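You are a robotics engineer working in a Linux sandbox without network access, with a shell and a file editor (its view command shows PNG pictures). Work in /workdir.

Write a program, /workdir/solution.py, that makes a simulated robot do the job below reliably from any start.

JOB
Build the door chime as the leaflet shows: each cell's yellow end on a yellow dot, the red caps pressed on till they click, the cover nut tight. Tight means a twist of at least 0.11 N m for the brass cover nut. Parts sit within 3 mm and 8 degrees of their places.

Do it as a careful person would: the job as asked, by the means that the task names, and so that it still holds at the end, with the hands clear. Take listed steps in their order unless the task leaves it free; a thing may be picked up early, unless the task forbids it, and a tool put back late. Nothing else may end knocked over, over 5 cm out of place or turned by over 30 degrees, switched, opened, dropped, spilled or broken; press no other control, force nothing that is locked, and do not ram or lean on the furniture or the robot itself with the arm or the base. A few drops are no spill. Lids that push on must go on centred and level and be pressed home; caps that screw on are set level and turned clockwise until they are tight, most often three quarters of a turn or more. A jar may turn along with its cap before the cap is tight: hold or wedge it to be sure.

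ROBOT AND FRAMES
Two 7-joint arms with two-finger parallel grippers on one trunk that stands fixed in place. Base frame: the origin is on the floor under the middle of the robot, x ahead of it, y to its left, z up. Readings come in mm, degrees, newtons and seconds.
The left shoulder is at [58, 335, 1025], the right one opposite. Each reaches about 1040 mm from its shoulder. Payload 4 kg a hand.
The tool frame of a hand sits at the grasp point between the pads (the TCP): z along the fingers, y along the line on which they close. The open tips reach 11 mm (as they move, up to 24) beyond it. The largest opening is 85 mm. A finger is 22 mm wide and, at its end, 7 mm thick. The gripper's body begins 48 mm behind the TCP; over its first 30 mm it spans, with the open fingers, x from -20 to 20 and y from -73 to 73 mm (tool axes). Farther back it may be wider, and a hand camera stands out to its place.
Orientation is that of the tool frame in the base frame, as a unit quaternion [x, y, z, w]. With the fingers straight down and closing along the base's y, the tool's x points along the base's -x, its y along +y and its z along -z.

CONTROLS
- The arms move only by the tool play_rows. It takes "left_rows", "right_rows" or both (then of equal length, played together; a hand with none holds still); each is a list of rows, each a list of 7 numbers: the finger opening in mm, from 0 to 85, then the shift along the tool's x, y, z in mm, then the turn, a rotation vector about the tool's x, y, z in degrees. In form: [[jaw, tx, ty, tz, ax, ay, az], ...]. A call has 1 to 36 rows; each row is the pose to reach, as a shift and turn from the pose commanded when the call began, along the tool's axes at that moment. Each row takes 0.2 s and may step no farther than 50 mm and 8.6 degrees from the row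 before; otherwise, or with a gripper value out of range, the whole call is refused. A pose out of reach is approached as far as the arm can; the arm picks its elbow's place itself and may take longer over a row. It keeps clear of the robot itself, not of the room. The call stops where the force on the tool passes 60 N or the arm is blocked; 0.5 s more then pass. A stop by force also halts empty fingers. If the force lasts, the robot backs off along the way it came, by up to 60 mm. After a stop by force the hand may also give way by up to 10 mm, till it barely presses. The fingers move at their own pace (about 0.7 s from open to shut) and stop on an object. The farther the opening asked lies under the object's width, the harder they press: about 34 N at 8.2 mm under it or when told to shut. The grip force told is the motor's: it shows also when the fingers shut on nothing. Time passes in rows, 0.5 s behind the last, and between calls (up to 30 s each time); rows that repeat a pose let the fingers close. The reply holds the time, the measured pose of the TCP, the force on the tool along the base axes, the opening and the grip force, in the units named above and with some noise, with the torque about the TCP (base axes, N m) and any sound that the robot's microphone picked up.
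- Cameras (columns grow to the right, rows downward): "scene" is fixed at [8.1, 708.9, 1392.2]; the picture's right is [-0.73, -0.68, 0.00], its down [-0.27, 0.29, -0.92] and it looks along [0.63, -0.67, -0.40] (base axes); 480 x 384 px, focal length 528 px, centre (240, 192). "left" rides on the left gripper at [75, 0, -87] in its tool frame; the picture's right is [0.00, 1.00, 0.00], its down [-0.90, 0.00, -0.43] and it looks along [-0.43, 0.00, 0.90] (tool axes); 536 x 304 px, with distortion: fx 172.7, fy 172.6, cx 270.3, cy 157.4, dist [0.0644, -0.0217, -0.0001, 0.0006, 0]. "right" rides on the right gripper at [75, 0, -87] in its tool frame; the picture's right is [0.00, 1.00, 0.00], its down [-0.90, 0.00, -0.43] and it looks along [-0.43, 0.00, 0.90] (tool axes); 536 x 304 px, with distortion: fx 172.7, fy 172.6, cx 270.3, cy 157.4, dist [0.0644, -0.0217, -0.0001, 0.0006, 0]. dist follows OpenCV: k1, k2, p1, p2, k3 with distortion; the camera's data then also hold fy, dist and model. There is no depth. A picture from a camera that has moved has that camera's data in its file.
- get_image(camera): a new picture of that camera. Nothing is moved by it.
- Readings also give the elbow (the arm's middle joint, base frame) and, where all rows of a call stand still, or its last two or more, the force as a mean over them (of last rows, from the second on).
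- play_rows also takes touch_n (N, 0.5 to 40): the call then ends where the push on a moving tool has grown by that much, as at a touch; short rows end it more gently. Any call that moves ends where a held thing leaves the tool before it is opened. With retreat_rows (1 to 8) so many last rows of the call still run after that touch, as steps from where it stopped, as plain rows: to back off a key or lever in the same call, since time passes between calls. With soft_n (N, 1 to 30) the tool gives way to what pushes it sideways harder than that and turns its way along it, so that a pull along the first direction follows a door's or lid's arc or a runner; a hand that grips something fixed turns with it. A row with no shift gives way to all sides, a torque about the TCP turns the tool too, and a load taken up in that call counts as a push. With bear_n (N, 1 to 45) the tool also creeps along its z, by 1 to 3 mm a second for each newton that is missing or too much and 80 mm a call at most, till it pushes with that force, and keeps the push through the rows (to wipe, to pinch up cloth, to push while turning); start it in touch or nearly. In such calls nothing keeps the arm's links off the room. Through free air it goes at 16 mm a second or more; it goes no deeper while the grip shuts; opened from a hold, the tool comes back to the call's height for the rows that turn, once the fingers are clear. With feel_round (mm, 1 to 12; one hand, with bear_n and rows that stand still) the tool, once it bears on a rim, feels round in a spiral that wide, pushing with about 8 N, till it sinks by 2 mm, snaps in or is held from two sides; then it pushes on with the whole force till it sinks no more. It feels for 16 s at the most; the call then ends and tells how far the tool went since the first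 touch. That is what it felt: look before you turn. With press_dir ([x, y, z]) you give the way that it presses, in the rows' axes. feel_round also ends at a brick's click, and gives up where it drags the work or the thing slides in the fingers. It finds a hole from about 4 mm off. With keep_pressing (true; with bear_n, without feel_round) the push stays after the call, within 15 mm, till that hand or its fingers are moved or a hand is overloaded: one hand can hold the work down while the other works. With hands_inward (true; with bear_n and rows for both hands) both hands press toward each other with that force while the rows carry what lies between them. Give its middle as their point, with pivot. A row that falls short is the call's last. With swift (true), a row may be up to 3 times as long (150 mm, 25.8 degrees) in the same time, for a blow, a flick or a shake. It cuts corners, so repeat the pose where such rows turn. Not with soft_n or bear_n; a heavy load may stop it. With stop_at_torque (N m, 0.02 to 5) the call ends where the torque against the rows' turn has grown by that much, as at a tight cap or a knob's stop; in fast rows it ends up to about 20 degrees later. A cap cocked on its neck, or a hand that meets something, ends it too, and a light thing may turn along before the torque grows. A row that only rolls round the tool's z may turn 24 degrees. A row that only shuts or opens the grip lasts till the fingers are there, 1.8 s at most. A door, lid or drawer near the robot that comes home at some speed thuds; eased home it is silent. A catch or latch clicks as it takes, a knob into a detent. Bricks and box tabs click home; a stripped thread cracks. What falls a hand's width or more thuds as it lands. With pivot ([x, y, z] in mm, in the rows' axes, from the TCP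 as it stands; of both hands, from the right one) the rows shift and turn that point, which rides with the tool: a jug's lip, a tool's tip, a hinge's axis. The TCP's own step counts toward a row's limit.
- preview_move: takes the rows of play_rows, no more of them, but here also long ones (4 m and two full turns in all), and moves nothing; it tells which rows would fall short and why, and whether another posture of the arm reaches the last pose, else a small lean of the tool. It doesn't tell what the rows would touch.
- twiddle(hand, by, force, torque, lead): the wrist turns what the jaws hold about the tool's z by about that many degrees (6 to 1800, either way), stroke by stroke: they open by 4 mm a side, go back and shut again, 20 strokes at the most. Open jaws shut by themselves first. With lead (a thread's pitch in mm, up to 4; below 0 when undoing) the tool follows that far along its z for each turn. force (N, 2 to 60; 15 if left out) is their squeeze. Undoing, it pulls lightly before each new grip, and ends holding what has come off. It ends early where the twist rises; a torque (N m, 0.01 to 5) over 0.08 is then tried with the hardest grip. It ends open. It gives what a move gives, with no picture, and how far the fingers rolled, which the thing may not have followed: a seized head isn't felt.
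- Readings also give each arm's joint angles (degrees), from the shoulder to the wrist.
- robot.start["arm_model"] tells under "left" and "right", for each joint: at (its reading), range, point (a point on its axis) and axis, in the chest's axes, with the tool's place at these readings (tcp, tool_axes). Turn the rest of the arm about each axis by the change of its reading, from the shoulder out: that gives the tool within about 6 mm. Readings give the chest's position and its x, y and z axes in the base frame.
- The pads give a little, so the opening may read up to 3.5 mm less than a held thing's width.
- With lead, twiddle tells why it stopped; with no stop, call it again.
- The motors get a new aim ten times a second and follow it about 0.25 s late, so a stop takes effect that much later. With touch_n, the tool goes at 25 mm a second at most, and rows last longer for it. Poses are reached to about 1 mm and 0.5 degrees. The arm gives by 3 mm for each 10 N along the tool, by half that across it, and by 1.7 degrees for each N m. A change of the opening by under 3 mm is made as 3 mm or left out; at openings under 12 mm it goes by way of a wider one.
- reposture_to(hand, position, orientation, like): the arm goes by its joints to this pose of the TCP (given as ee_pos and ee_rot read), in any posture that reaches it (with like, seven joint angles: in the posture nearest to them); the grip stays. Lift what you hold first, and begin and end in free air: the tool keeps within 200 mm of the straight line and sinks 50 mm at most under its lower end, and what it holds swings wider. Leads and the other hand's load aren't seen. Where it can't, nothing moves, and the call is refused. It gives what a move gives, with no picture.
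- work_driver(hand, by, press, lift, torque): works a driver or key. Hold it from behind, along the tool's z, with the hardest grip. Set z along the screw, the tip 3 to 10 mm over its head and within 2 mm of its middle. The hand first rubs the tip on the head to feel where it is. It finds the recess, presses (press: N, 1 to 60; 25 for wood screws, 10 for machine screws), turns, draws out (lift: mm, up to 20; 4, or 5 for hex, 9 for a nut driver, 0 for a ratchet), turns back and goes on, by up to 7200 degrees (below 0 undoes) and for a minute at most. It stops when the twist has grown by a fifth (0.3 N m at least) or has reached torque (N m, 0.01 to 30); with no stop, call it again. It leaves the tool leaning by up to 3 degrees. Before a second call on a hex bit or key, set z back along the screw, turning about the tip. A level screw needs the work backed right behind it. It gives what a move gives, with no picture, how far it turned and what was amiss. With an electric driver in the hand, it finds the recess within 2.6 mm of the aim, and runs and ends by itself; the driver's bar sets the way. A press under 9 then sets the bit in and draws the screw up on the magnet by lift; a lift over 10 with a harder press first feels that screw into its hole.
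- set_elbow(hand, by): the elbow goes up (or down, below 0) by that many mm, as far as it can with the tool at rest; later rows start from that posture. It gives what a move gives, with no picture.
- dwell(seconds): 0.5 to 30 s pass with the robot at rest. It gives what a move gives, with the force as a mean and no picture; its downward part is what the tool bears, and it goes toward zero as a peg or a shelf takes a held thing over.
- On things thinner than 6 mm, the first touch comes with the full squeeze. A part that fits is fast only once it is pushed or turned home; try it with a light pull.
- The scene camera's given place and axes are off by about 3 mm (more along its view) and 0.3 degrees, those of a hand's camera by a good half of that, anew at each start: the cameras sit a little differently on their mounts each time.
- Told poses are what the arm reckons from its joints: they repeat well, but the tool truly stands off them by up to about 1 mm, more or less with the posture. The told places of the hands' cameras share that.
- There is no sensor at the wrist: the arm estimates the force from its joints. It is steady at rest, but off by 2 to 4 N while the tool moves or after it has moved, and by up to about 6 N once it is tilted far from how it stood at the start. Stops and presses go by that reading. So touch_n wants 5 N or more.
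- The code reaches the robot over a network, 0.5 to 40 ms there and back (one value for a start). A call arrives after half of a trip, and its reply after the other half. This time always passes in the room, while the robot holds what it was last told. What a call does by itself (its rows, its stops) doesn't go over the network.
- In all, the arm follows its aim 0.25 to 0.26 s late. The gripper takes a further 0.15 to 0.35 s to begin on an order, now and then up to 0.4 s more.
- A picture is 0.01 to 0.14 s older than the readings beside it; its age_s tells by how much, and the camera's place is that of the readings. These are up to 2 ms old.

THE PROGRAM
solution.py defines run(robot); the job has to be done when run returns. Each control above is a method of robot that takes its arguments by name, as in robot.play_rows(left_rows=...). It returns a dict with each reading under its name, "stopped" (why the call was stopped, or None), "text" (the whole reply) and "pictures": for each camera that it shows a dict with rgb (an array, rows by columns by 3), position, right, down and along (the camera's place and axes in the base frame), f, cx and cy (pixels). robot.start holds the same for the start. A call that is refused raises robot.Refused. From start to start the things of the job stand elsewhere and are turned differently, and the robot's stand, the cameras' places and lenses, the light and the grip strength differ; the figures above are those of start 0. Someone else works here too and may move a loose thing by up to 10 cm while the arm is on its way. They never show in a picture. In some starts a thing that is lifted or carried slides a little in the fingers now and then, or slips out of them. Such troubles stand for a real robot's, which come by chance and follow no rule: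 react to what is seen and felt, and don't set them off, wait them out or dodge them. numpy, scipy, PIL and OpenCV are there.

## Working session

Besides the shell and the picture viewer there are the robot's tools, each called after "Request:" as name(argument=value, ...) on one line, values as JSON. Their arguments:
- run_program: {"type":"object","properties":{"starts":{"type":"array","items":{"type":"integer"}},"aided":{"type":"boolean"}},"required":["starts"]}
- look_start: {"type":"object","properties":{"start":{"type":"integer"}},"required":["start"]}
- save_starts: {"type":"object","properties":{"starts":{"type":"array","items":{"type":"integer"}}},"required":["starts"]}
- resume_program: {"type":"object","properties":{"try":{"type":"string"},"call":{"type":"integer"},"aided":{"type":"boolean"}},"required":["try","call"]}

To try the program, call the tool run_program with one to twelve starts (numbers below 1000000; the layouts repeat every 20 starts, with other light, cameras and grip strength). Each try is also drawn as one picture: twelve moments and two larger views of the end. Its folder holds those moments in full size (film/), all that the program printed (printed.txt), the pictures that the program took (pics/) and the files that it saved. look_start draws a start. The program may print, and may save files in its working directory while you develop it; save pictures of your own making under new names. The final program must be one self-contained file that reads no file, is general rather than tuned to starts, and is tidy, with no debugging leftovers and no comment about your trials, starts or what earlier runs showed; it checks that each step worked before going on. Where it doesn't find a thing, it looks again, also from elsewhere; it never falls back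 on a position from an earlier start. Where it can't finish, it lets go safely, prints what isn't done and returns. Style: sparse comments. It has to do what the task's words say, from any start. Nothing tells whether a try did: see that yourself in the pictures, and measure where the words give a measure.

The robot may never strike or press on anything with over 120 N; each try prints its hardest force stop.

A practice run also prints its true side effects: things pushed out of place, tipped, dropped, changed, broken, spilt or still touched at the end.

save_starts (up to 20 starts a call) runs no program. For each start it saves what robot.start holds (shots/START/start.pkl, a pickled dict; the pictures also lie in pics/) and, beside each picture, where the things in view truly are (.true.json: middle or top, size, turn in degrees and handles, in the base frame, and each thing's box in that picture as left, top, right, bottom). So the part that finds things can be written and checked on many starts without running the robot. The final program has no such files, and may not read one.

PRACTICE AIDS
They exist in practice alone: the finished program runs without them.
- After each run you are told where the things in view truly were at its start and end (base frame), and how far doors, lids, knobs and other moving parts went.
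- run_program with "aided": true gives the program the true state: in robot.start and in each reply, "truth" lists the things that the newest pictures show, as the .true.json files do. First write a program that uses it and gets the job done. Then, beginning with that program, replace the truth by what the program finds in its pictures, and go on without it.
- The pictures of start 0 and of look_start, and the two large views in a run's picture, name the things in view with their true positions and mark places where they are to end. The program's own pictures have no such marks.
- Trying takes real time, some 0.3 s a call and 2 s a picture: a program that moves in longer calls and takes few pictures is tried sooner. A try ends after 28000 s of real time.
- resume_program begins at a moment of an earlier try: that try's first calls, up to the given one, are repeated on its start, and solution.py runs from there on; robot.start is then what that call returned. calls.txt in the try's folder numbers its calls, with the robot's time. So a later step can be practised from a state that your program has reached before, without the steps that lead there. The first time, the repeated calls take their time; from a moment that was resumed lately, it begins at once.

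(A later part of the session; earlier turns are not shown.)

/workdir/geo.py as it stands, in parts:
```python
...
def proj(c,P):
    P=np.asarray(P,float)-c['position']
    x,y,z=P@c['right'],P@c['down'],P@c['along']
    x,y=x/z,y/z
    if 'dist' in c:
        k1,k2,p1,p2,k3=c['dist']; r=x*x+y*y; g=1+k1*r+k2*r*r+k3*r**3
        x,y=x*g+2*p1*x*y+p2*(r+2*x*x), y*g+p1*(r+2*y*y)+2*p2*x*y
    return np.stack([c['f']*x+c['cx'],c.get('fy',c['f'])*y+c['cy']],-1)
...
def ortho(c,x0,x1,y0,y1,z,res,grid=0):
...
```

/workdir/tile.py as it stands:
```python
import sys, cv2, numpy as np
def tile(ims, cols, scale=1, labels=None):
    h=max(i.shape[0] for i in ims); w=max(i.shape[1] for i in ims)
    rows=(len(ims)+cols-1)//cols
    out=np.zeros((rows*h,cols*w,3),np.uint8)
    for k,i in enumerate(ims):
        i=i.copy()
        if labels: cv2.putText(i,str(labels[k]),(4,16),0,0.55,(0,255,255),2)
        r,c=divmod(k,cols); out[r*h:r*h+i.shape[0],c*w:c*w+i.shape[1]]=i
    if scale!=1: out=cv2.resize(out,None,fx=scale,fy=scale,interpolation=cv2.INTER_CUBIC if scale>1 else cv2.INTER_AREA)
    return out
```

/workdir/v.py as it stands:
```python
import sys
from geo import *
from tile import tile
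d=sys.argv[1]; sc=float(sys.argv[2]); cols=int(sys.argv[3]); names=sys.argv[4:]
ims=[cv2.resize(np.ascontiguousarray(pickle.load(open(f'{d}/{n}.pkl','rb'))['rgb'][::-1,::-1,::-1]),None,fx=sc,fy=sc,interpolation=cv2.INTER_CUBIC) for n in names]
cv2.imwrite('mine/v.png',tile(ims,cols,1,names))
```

View /workdir/mine/v.png

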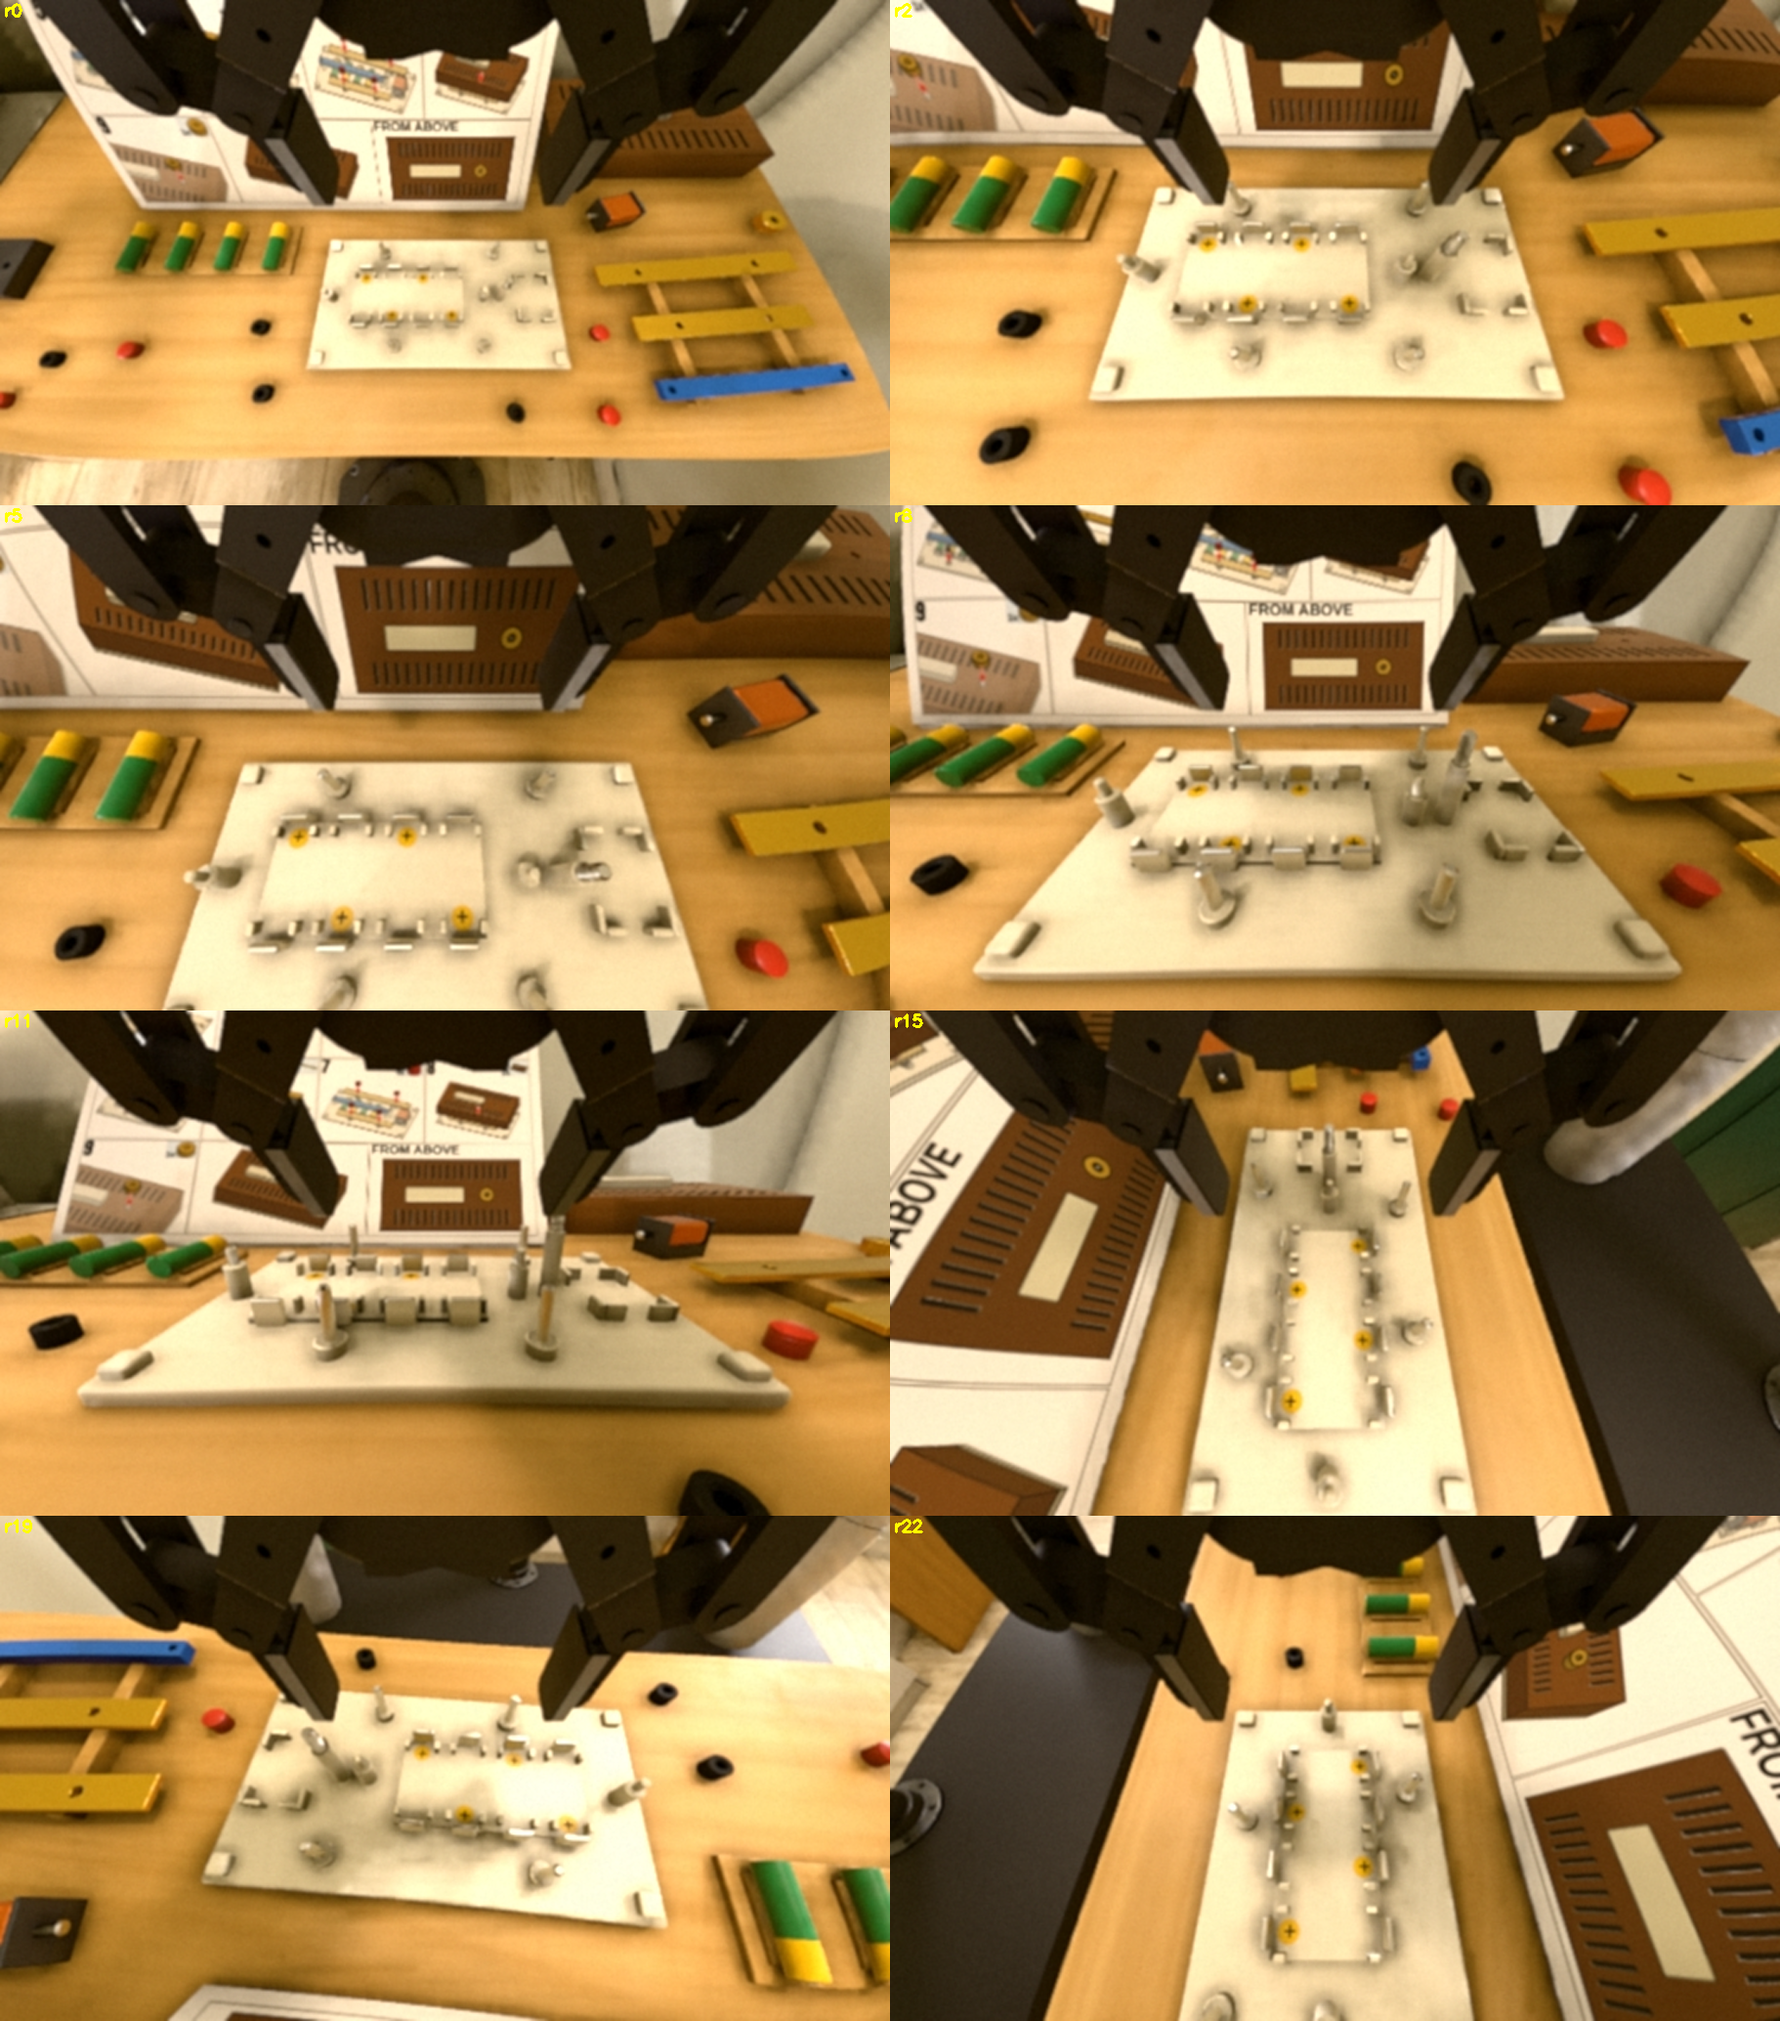

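```bash
cd /workdir; python3 v.py runs/004_start5 1.65 2 r26 r28 r32 r33 r35 r37 r39 r41; cp mine/v.png mine/v1.png;  python3 v.py runs/004_start5 1.65 2 l42 l43 l44 l45 l46 r40
```

```text
(no output)
```

View /workdir/mine/v1.png

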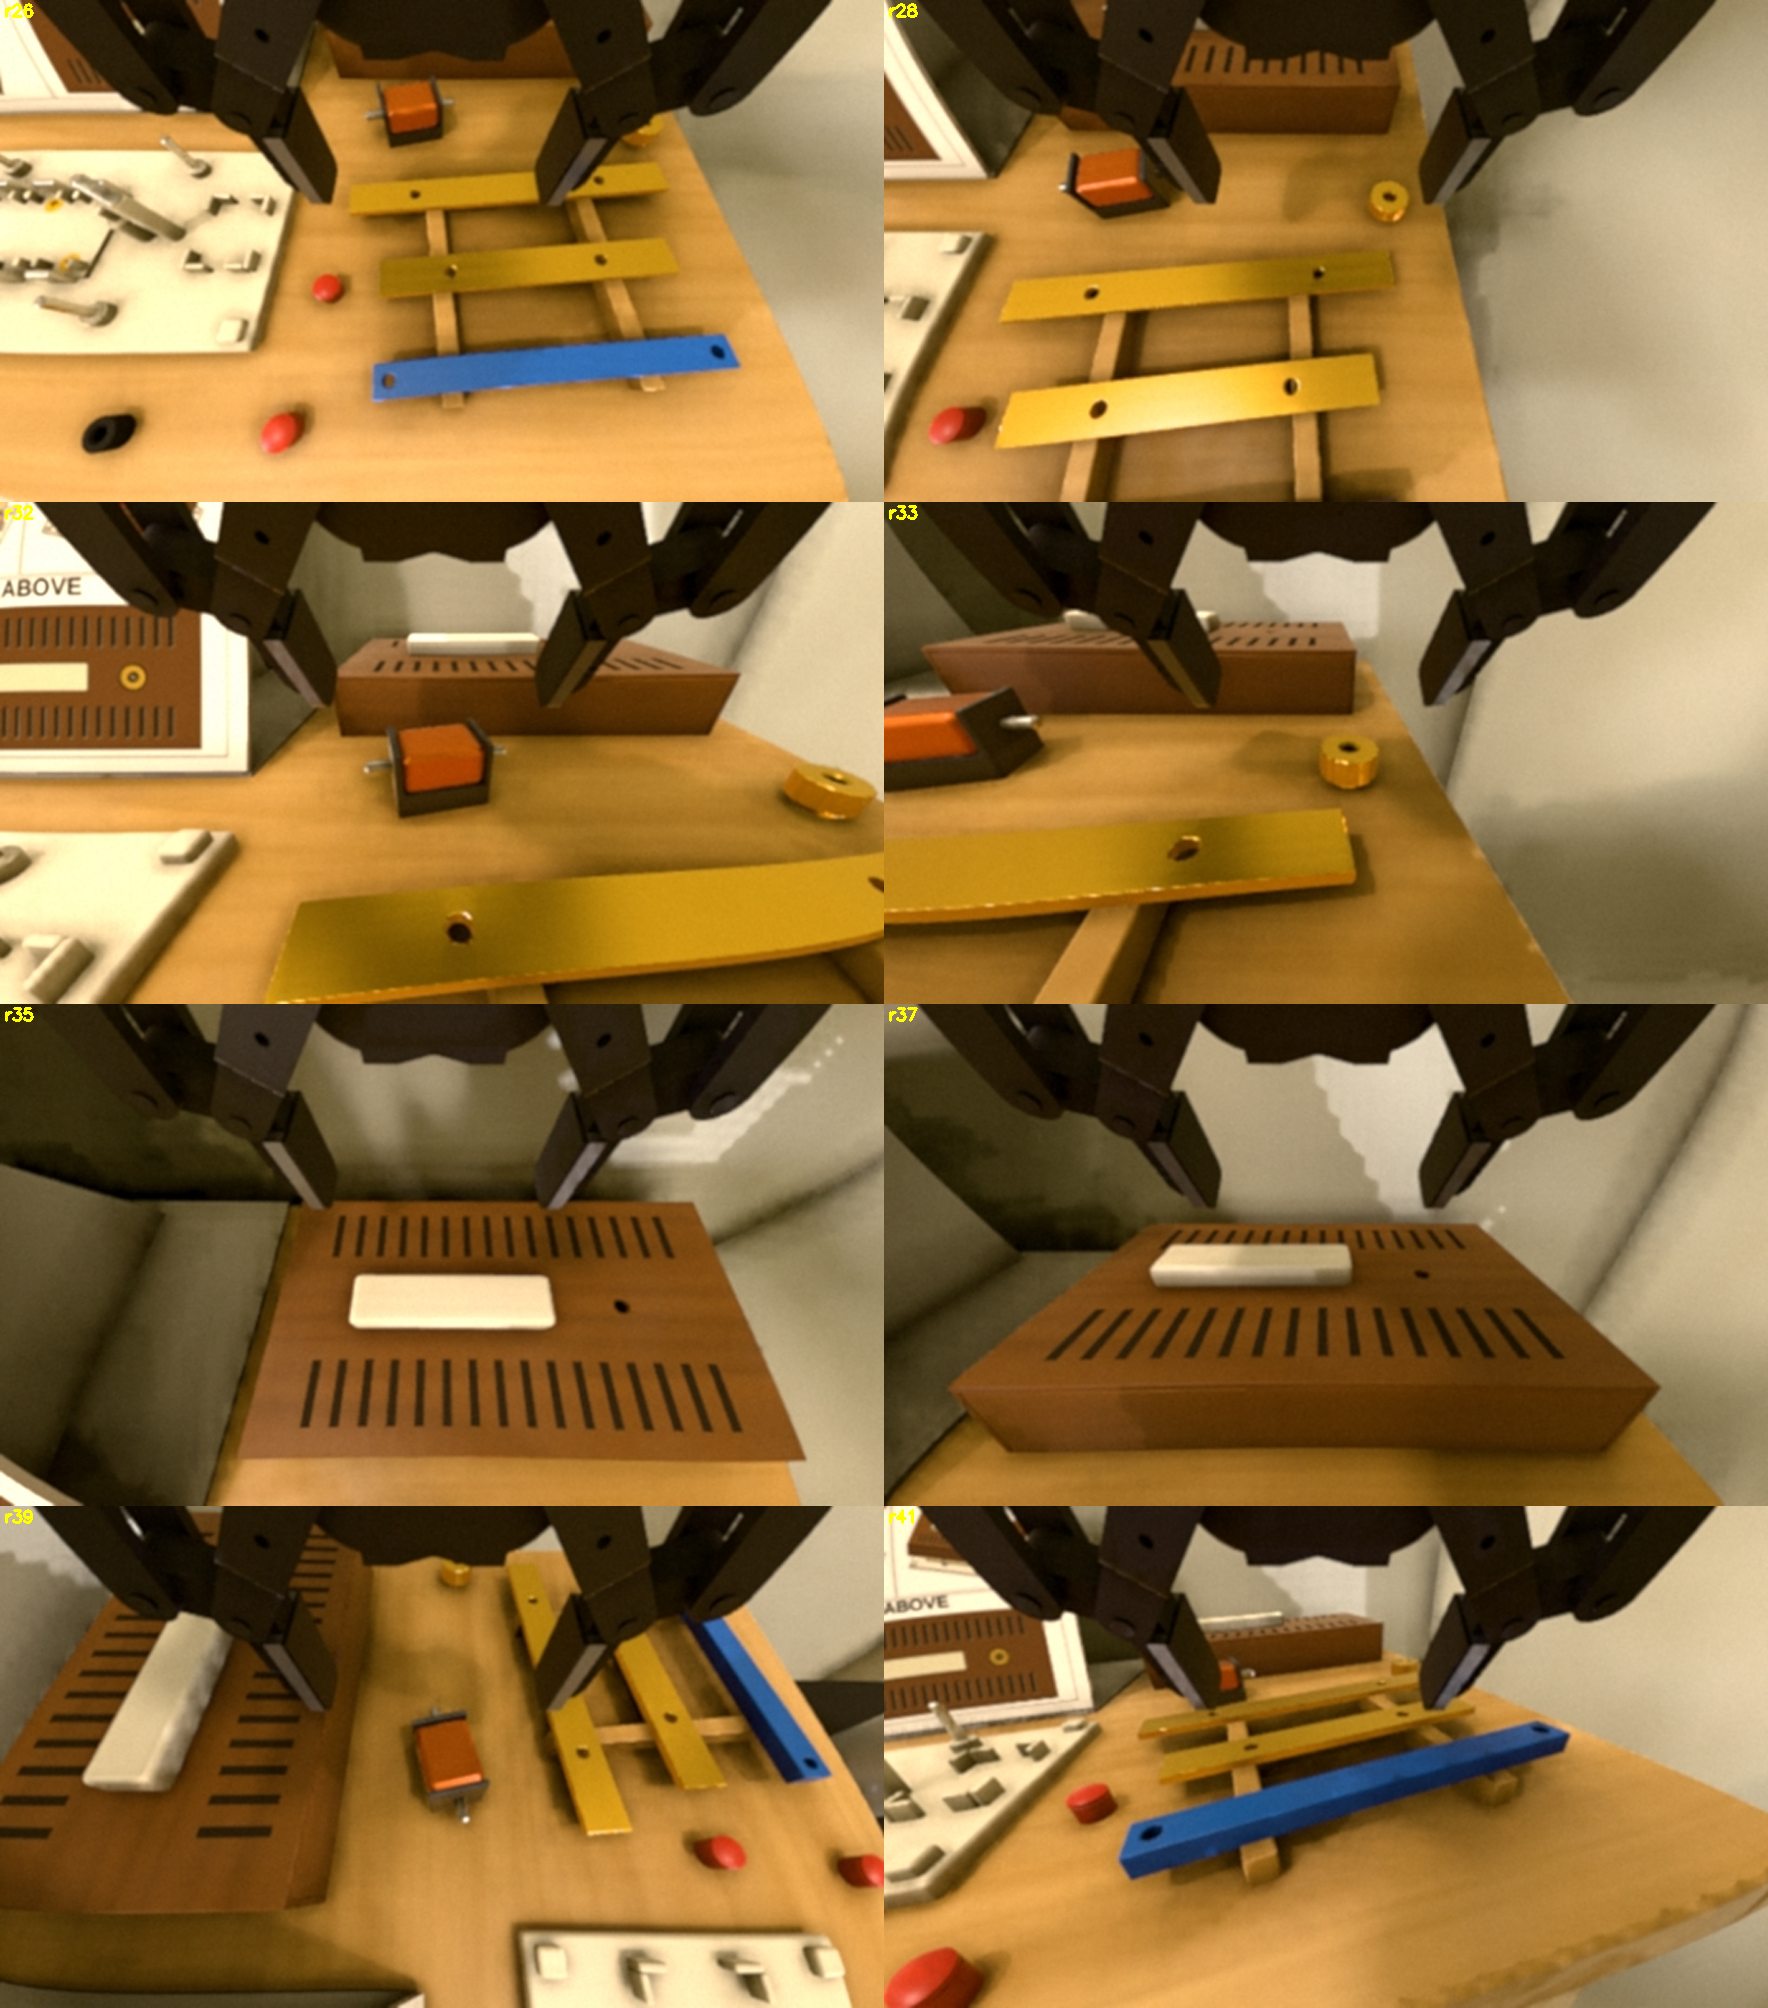

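View /workdir/mine/v.png

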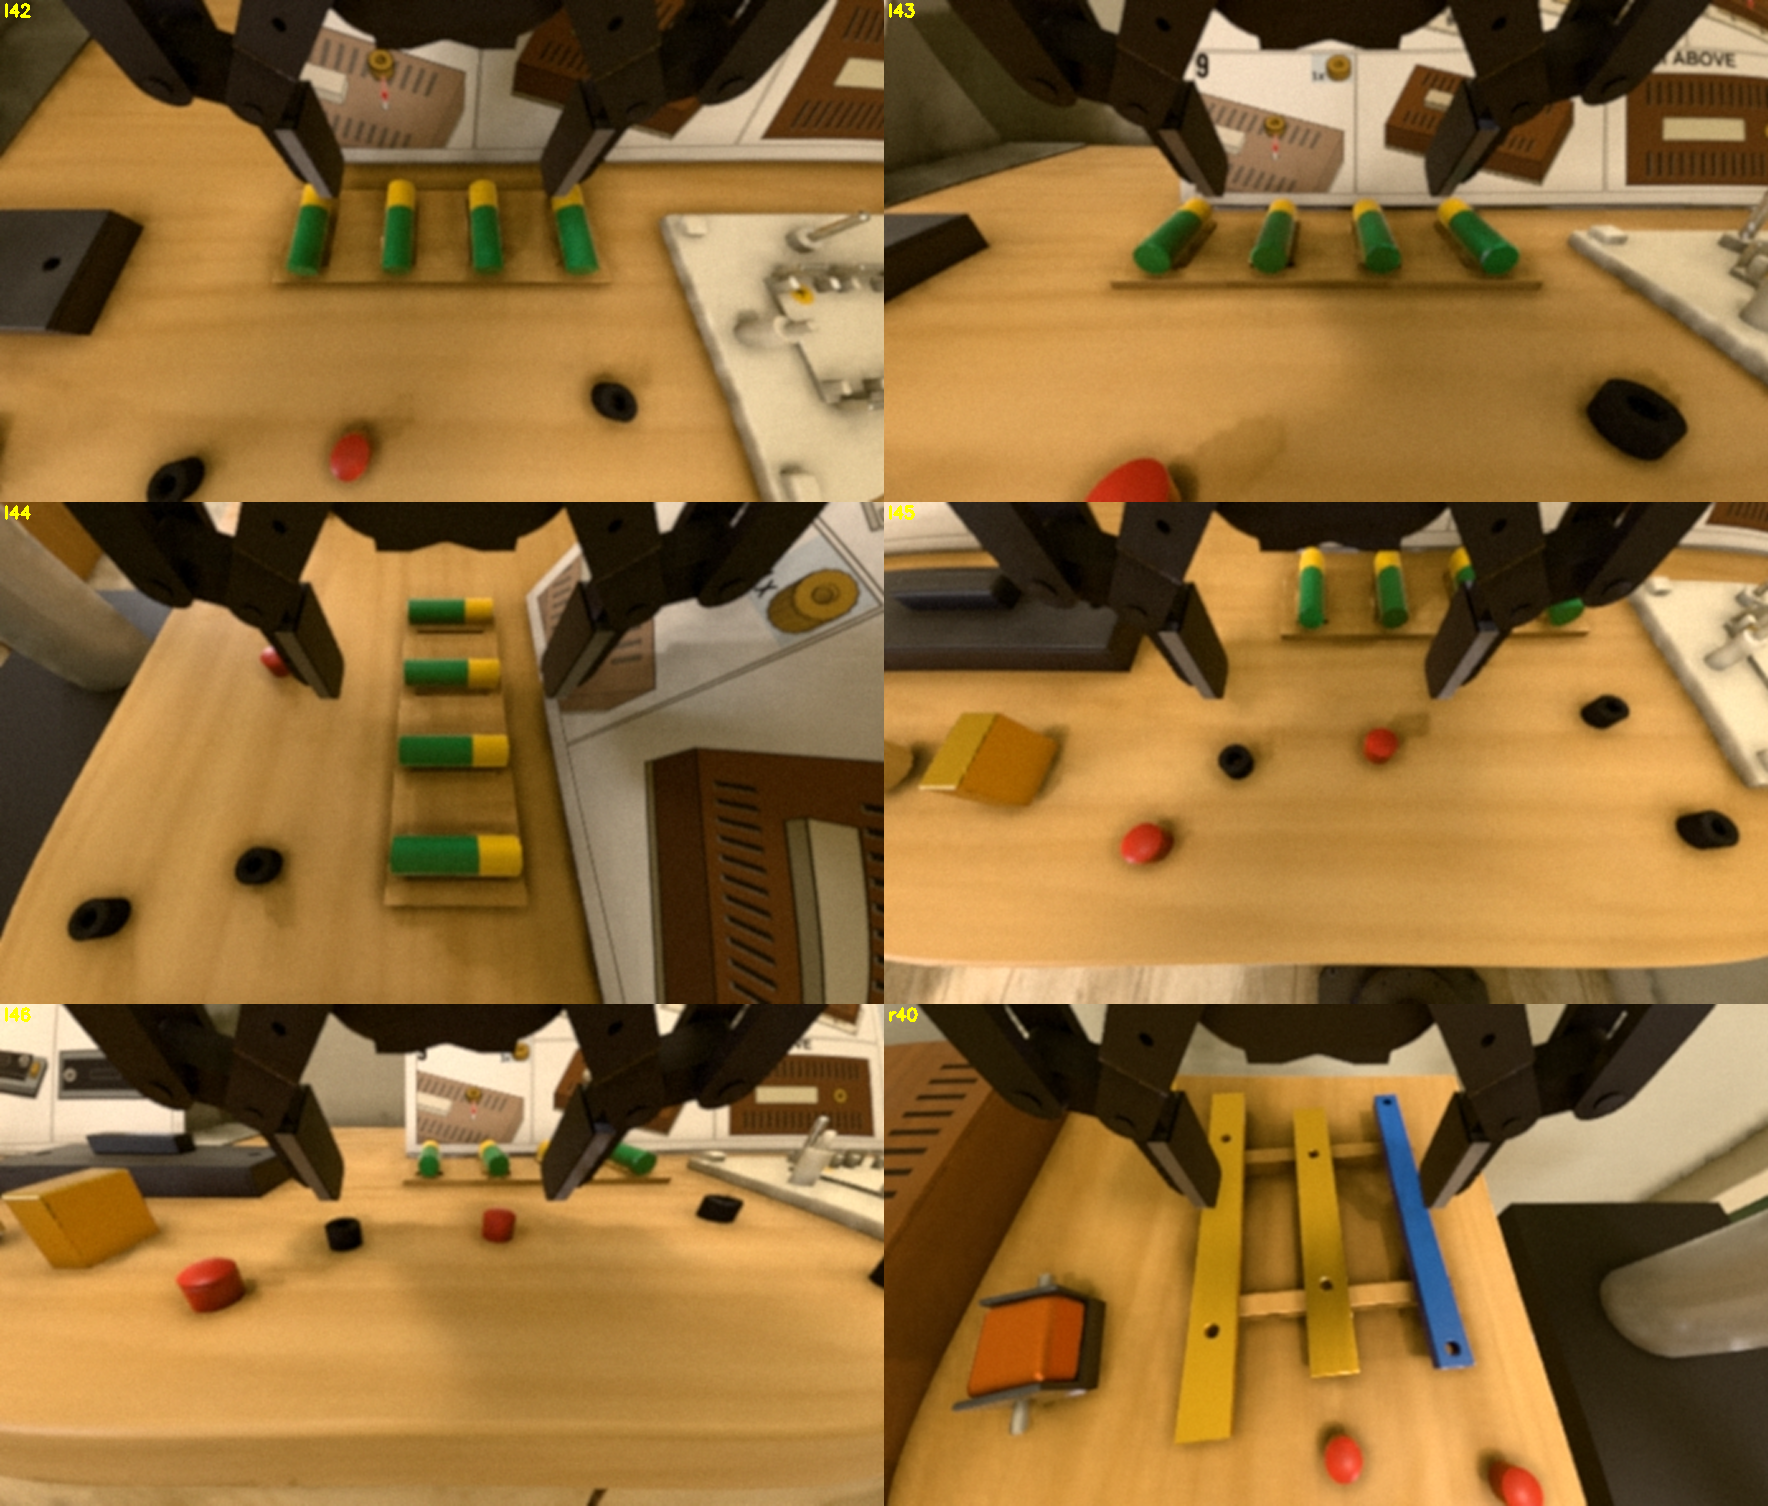

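```bash
cd /workdir; cat > met1.py <<'E'
from geo import *
from tile import tile
from scipy.optimize import least_squares
from scipy.spatial.transform import Rotation as Rot
np.set_printoptions(precision=2,suppress=True,linewidth=150)
C=[pickle.load(open(f'runs/004_start5/r{k}.pkl','rb')) for k in range(42)]
for c in C[:3]:
    print(c['R'].T@(c['position']-c['tcp']), c['R'].T@np.c_[c['right'],c['down'],c['along']])
cv2.imwrite('mine/o.png',tile([ortho(C[k],350,500,-215,40,913,.28,20) for k in (5,15,19,23)],2))
E
python3 met1.py
```

```text
[ 75.3   -0.55 -86.7 ] [[ 0.   -0.9  -0.43]
 [ 1.    0.   -0.  ]
 [ 0.   -0.43  0.9 ]]
[ 74.9   -0.55 -87.  ] [[ 0.   -0.9  -0.43]
 [ 1.    0.   -0.  ]
 [ 0.   -0.43  0.9 ]]
[ 75.1   -0.25 -87.1 ] [[ 0.   -0.9  -0.43]
 [ 1.    0.   -0.  ]
 [ 0.   -0.43  0.9 ]]
```

View /workdir/mine/o.png

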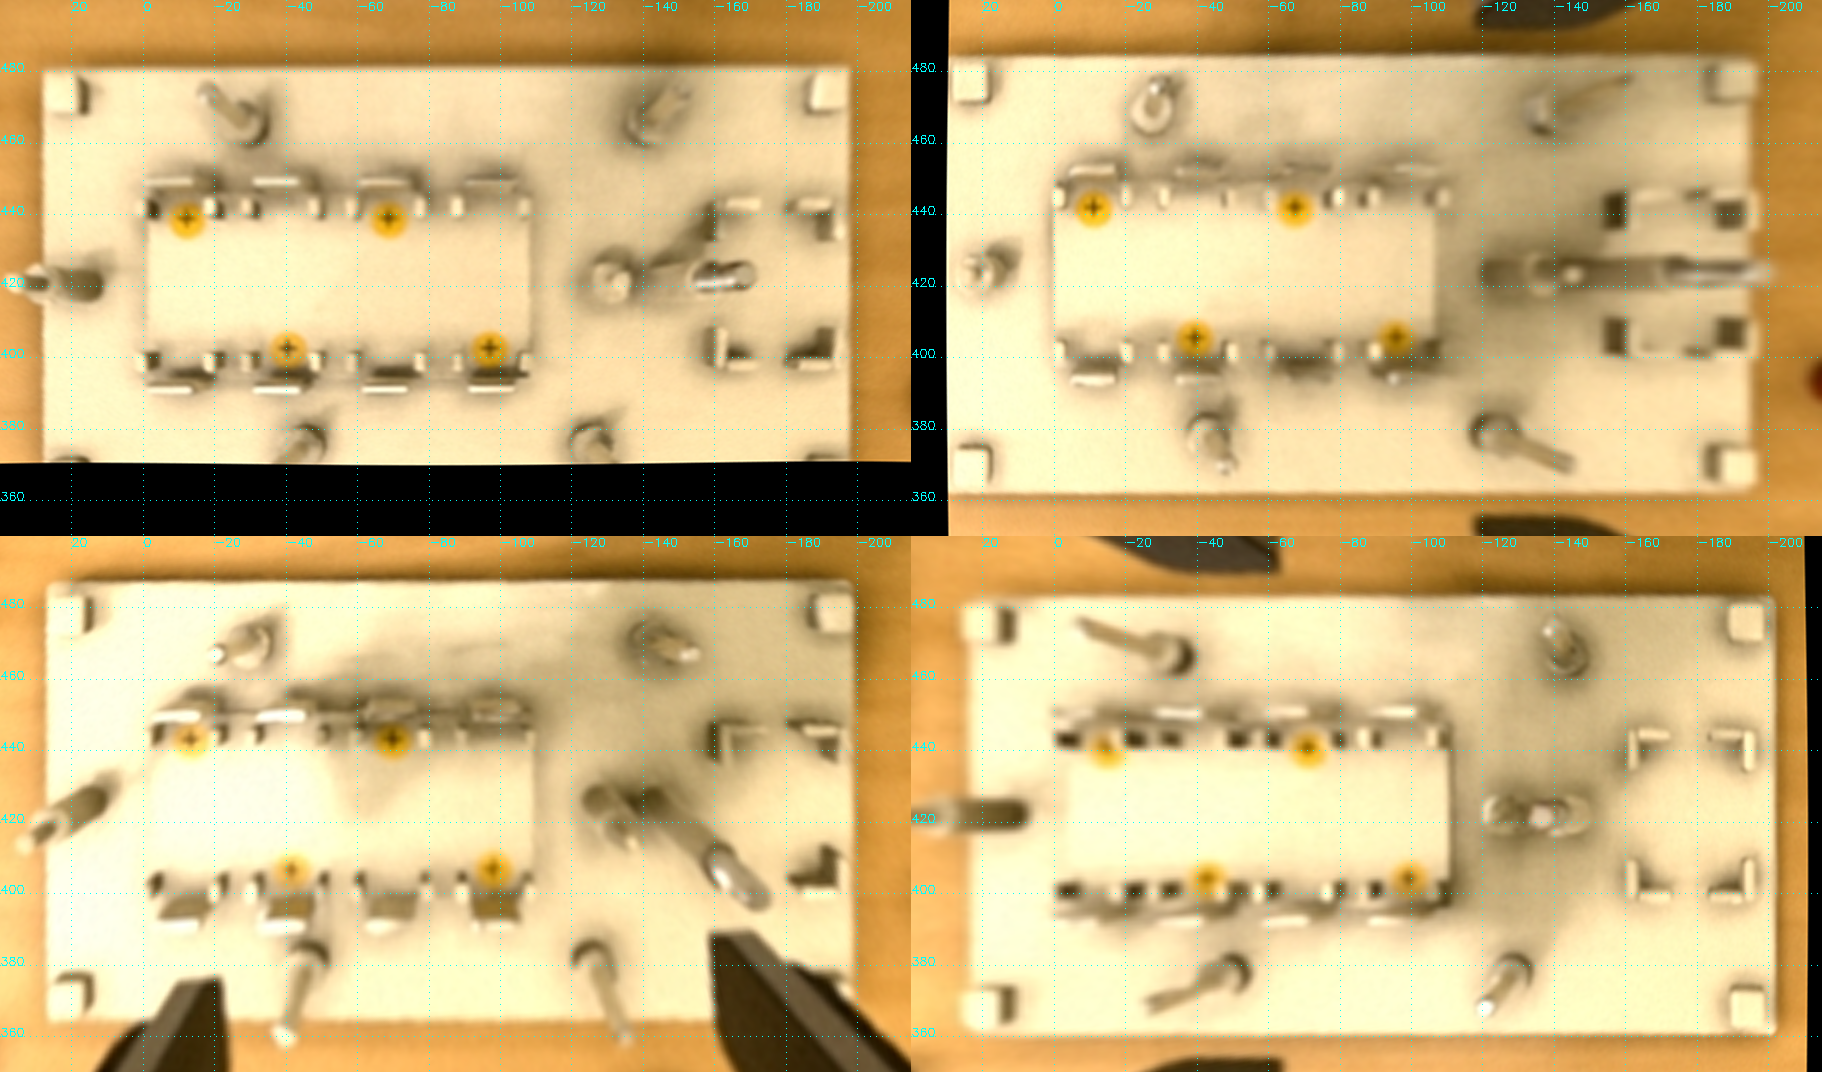

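```bash
cd /workdir; cat > met1.py <<'E'
from geo import *
from tile import tile
from scipy.optimize import least_squares
from scipy.spatial.transform import Rotation as Rot
np.set_printoptions(precision=2,suppress=True,linewidth=150)
C=[pickle.load(open(f'runs/004_start5/r{k}.pkl','rb')) for k in range(42)]
D0=np.array([[440.5,-12.3,914],[404,-41,914],[440.5,-69,914],[404,-97,914]])
def corr(c,e):
    c=dict(c); A=np.c_[c['right'],c['down'],c['along']]
    c['position']=c['position']+A@e[:3]; A=A@Rot.from_rotvec(np.radians(e[3:6])).as_matrix()
    c['right'],c['down'],c['along']=A.T
    if len(e)>6: c['f']=c['f']*(1+e[6]/100); c['fy']=c['fy']*(1+e[6]/100)
    return c
def dot(c,P):
    res=.2
    for it in range(3):
        im=ortho(c,P[0]-8,P[0]+8.01,P[1]-8,P[1]+8.01,P[2],res).astype(np.float32)
        n=im.shape[0]; X,Y=np.meshgrid(P[0]+8.01-np.arange(n)*res,P[1]+8.01-np.arange(im.shape[1])*res,indexing='ij')
        sat=1-im[...,0]/(im[...,2]+1)
        if it==0:
            w=np.clip(sat-.55,0,None)
        else:
            r=np.hypot(X-P[0],Y-P[1]); R=im[...,2]
            w=np.clip(np.percentile(R[r<3.6],80)-R,0,None)**2*(r<3.2)
        if w.sum()<1e-3: return None,im
        P=np.array([(w*X).sum()/w.sum(),(w*Y).sum()/w.sum(),P[2]])
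    return P,im
obs=[];ims=[]
for k in [0,1,2,3,4,5,6,13,14,15,16,18,19,20,21,22,23,7,8,9]:
    for j in range(4):
        P,im=dot(C[k],D0[j]); ims.append(im.astype(np.uint8))
        if P is not None: obs.append((k,j,proj(C[k],P)))
cv2.imwrite('mine/o.png',tile(ims,16))
def f(p):
    e=p[:7]; D=p[7:].reshape(4,3)
    return np.concatenate([proj(corr(C[k],e),D[j])-uv for k,j,uv in obs]+[e[6:]*100])
if __name__=='__main__':
    s=least_squares(f,np.r_[np.zeros(7),D0.ravel()],loss='soft_l1',f_scale=.3)
    print(s.x[:7]);print(s.x[7:].reshape(4,3))
    r=s.fun[:-1].reshape(-1,2)
    for k in sorted({o[0] for o in obs}): print(k,r[[o[0]==k for o in obs]].ravel())
    print(np.sqrt(np.diag(np.linalg.inv(s.jac.T@s.jac)))*.2)
    np.save('mine/e5.npy',s.x)
E
python3 met1.py
```

```text
[-0.55  2.81 -0.98 -0.08 -0.05  0.13  0.  ]
[[441.87 -13.28 916.66]
 [404.75 -41.4  916.69]
 [441.74 -69.43 916.7 ]
 [404.82 -97.37 916.61]]
0 [0.49 0.06 0.23 0.88 0.15 0.2  0.19 0.45]
1 [ 0.2   0.02  0.26 -0.21  0.2  -0.17  0.13 -0.13]
2 [-0.43  0.27 -0.39  0.08 -0.29  0.07 -0.08  0.21]
3 [-0.09 -0.17  0.02  0.03 -0.08  0.    0.05  0.2 ]
4 [-0.36  0.11 -0.25 -0.3  -0.5   0.19 -0.32 -0.34]
5 [ 0.19 -0.14  0.02 -0.41  0.04  0.21  0.02 -0.33]
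6 [ 0.03  0.3  -0.06 -0.24  0.17  0.59 -0.02 -0.12]
7 [-0.59 -1.27 -0.06  0.14 -0.08  0.15 -0.23  0.78]
8 [ 0.04  0.2   0.37 -0.34  0.02 -0.23 -0.05 -0.48]
9 [-0.09  0.21 -0.06  0.72  0.11  0.21  0.88 -0.11]
13 [ 0.05 -0.1  -0.09 -0.07 -0.14 -0.4  -0.21  0.  ]
14 [ 0.03  0.03  1.2   0.03 -0.09 -0.21  0.03  0.  ]
15 [ 0.17  0.05 -0.1   0.05  0.07  0.17  0.73  0.  ]
16 [ 0.15 -0.08 -0.26  0.23]
18 [-0.08  0.12 -0.06 -0.16  0.06 -0.09 -1.09 -6.78]
19 [ 0.01 -0.24 -0.25 -2.41  0.2   0.74  0.44 -4.58]
20 [-0.2   0.57  0.07 -0.95 -0.15  0.32 -0.09 -0.07]
21 [ 0.09  0.29  0.29 -0.05]
22 [ 0.07 -0.01 -0.31  0.09  0.29  0.29  0.09  0.15]
23 [ 0.54 -0.2   0.08 -0.04  0.11 -0.07 -0.43  0.01]
[0.13 0.24 0.15 0.07 0.04 0.03 0.   0.06 0.06 0.2  0.06 0.05 0.19 0.07 0.05 0.19 0.06 0.06 0.19]
```

View /workdir/mine/o.png

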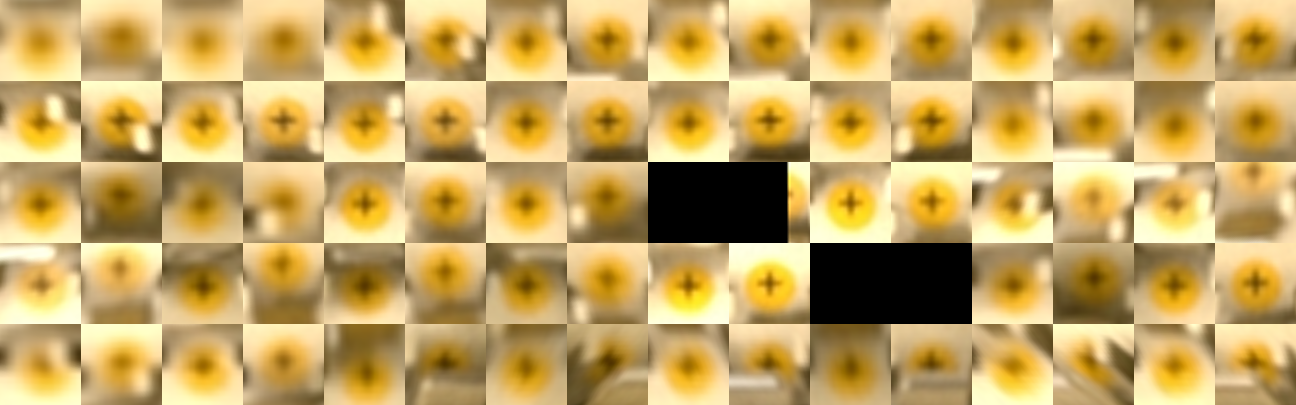

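```bash
cd /workdir; cat >> geo.py <<'E'
from scipy.spatial.transform import Rotation as Rot
def corr(c,e):
    c=dict(c); A=np.c_[c['right'],c['down'],c['along']]
    c['position']=c['position']+A@e[:3]; A=A@Rot.from_rotvec(np.radians(e[3:6])).as_matrix()
    c['right'],c['down'],c['along']=A.T
    return c
def plane(c,O,U,V,u0,u1,v0,v1,res,grid=0,gain=1):
    us=np.arange(u0,u1,res); vs=np.arange(v1,v0,-res)
    A,B=np.meshgrid(us,vs)
    P=np.asarray(O,float)+A[...,None]*np.asarray(U,float)+B[...,None]*np.asarray(V,float)
    uv=proj(c,P).astype(np.float32)
    Q=P-c['position']; zz=Q@c['along']
    uv[(zz<1)|(np.hypot(Q@c['right'],Q@c['down'])>1.85*zz)]=-10
    im=cv2.remap(c['rgb'][...,::-1].copy(),uv[...,0],uv[...,1],cv2.INTER_LANCZOS4)
    if gain!=1: im=(255*(im/255.)**gain).astype(np.uint8)
    if grid: drawgrid(im,u0,u1,v0,v1,res,grid)
    return im
def drawgrid(im,u0,u1,v0,v1,res,grid):
    for v in np.arange(np.ceil(v0/grid)*grid,v1,grid):
        r=int(round((v1-v)/res)); im[r:r+1,::5]=(255,128,0); cv2.putText(im,f'{v:g}',(0,r),0,.4,(255,0,0),1)
    for u in np.arange(np.ceil(u0/grid)*grid,u1,grid):
        r=int(round((u-u0)/res)); im[::5,r:r+1]=(255,128,0); cv2.putText(im,f'{u:g}',(r,10),0,.4,(255,0,0),1)
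E
cat > met2.py <<'E'
from geo import *
from tile import tile
e=np.load('mine/e5.npy')
C=[corr(pickle.load(open(f'runs/004_start5/r{k}.pkl','rb')),e) for k in range(42)]
O=np.array([423.3,-55.37-30,905])   # base frame: u to the right (-y), v away (+x), w up from the table
U=np.array([0,-1.,0]);V=np.array([1.,0,0]);W=np.array([0,0,1.])
if __name__=='__main__':
    ims=[plane(C[k],O+V*v,U,W,-125,125,-2,66,.14,10,1.6) for k,v in ((11,0),(10,0),(12,0),(11,-45))]
    cv2.imwrite('mine/o.png',tile(ims,1))
E
python3 met2.py
```

```text
(no output)
```

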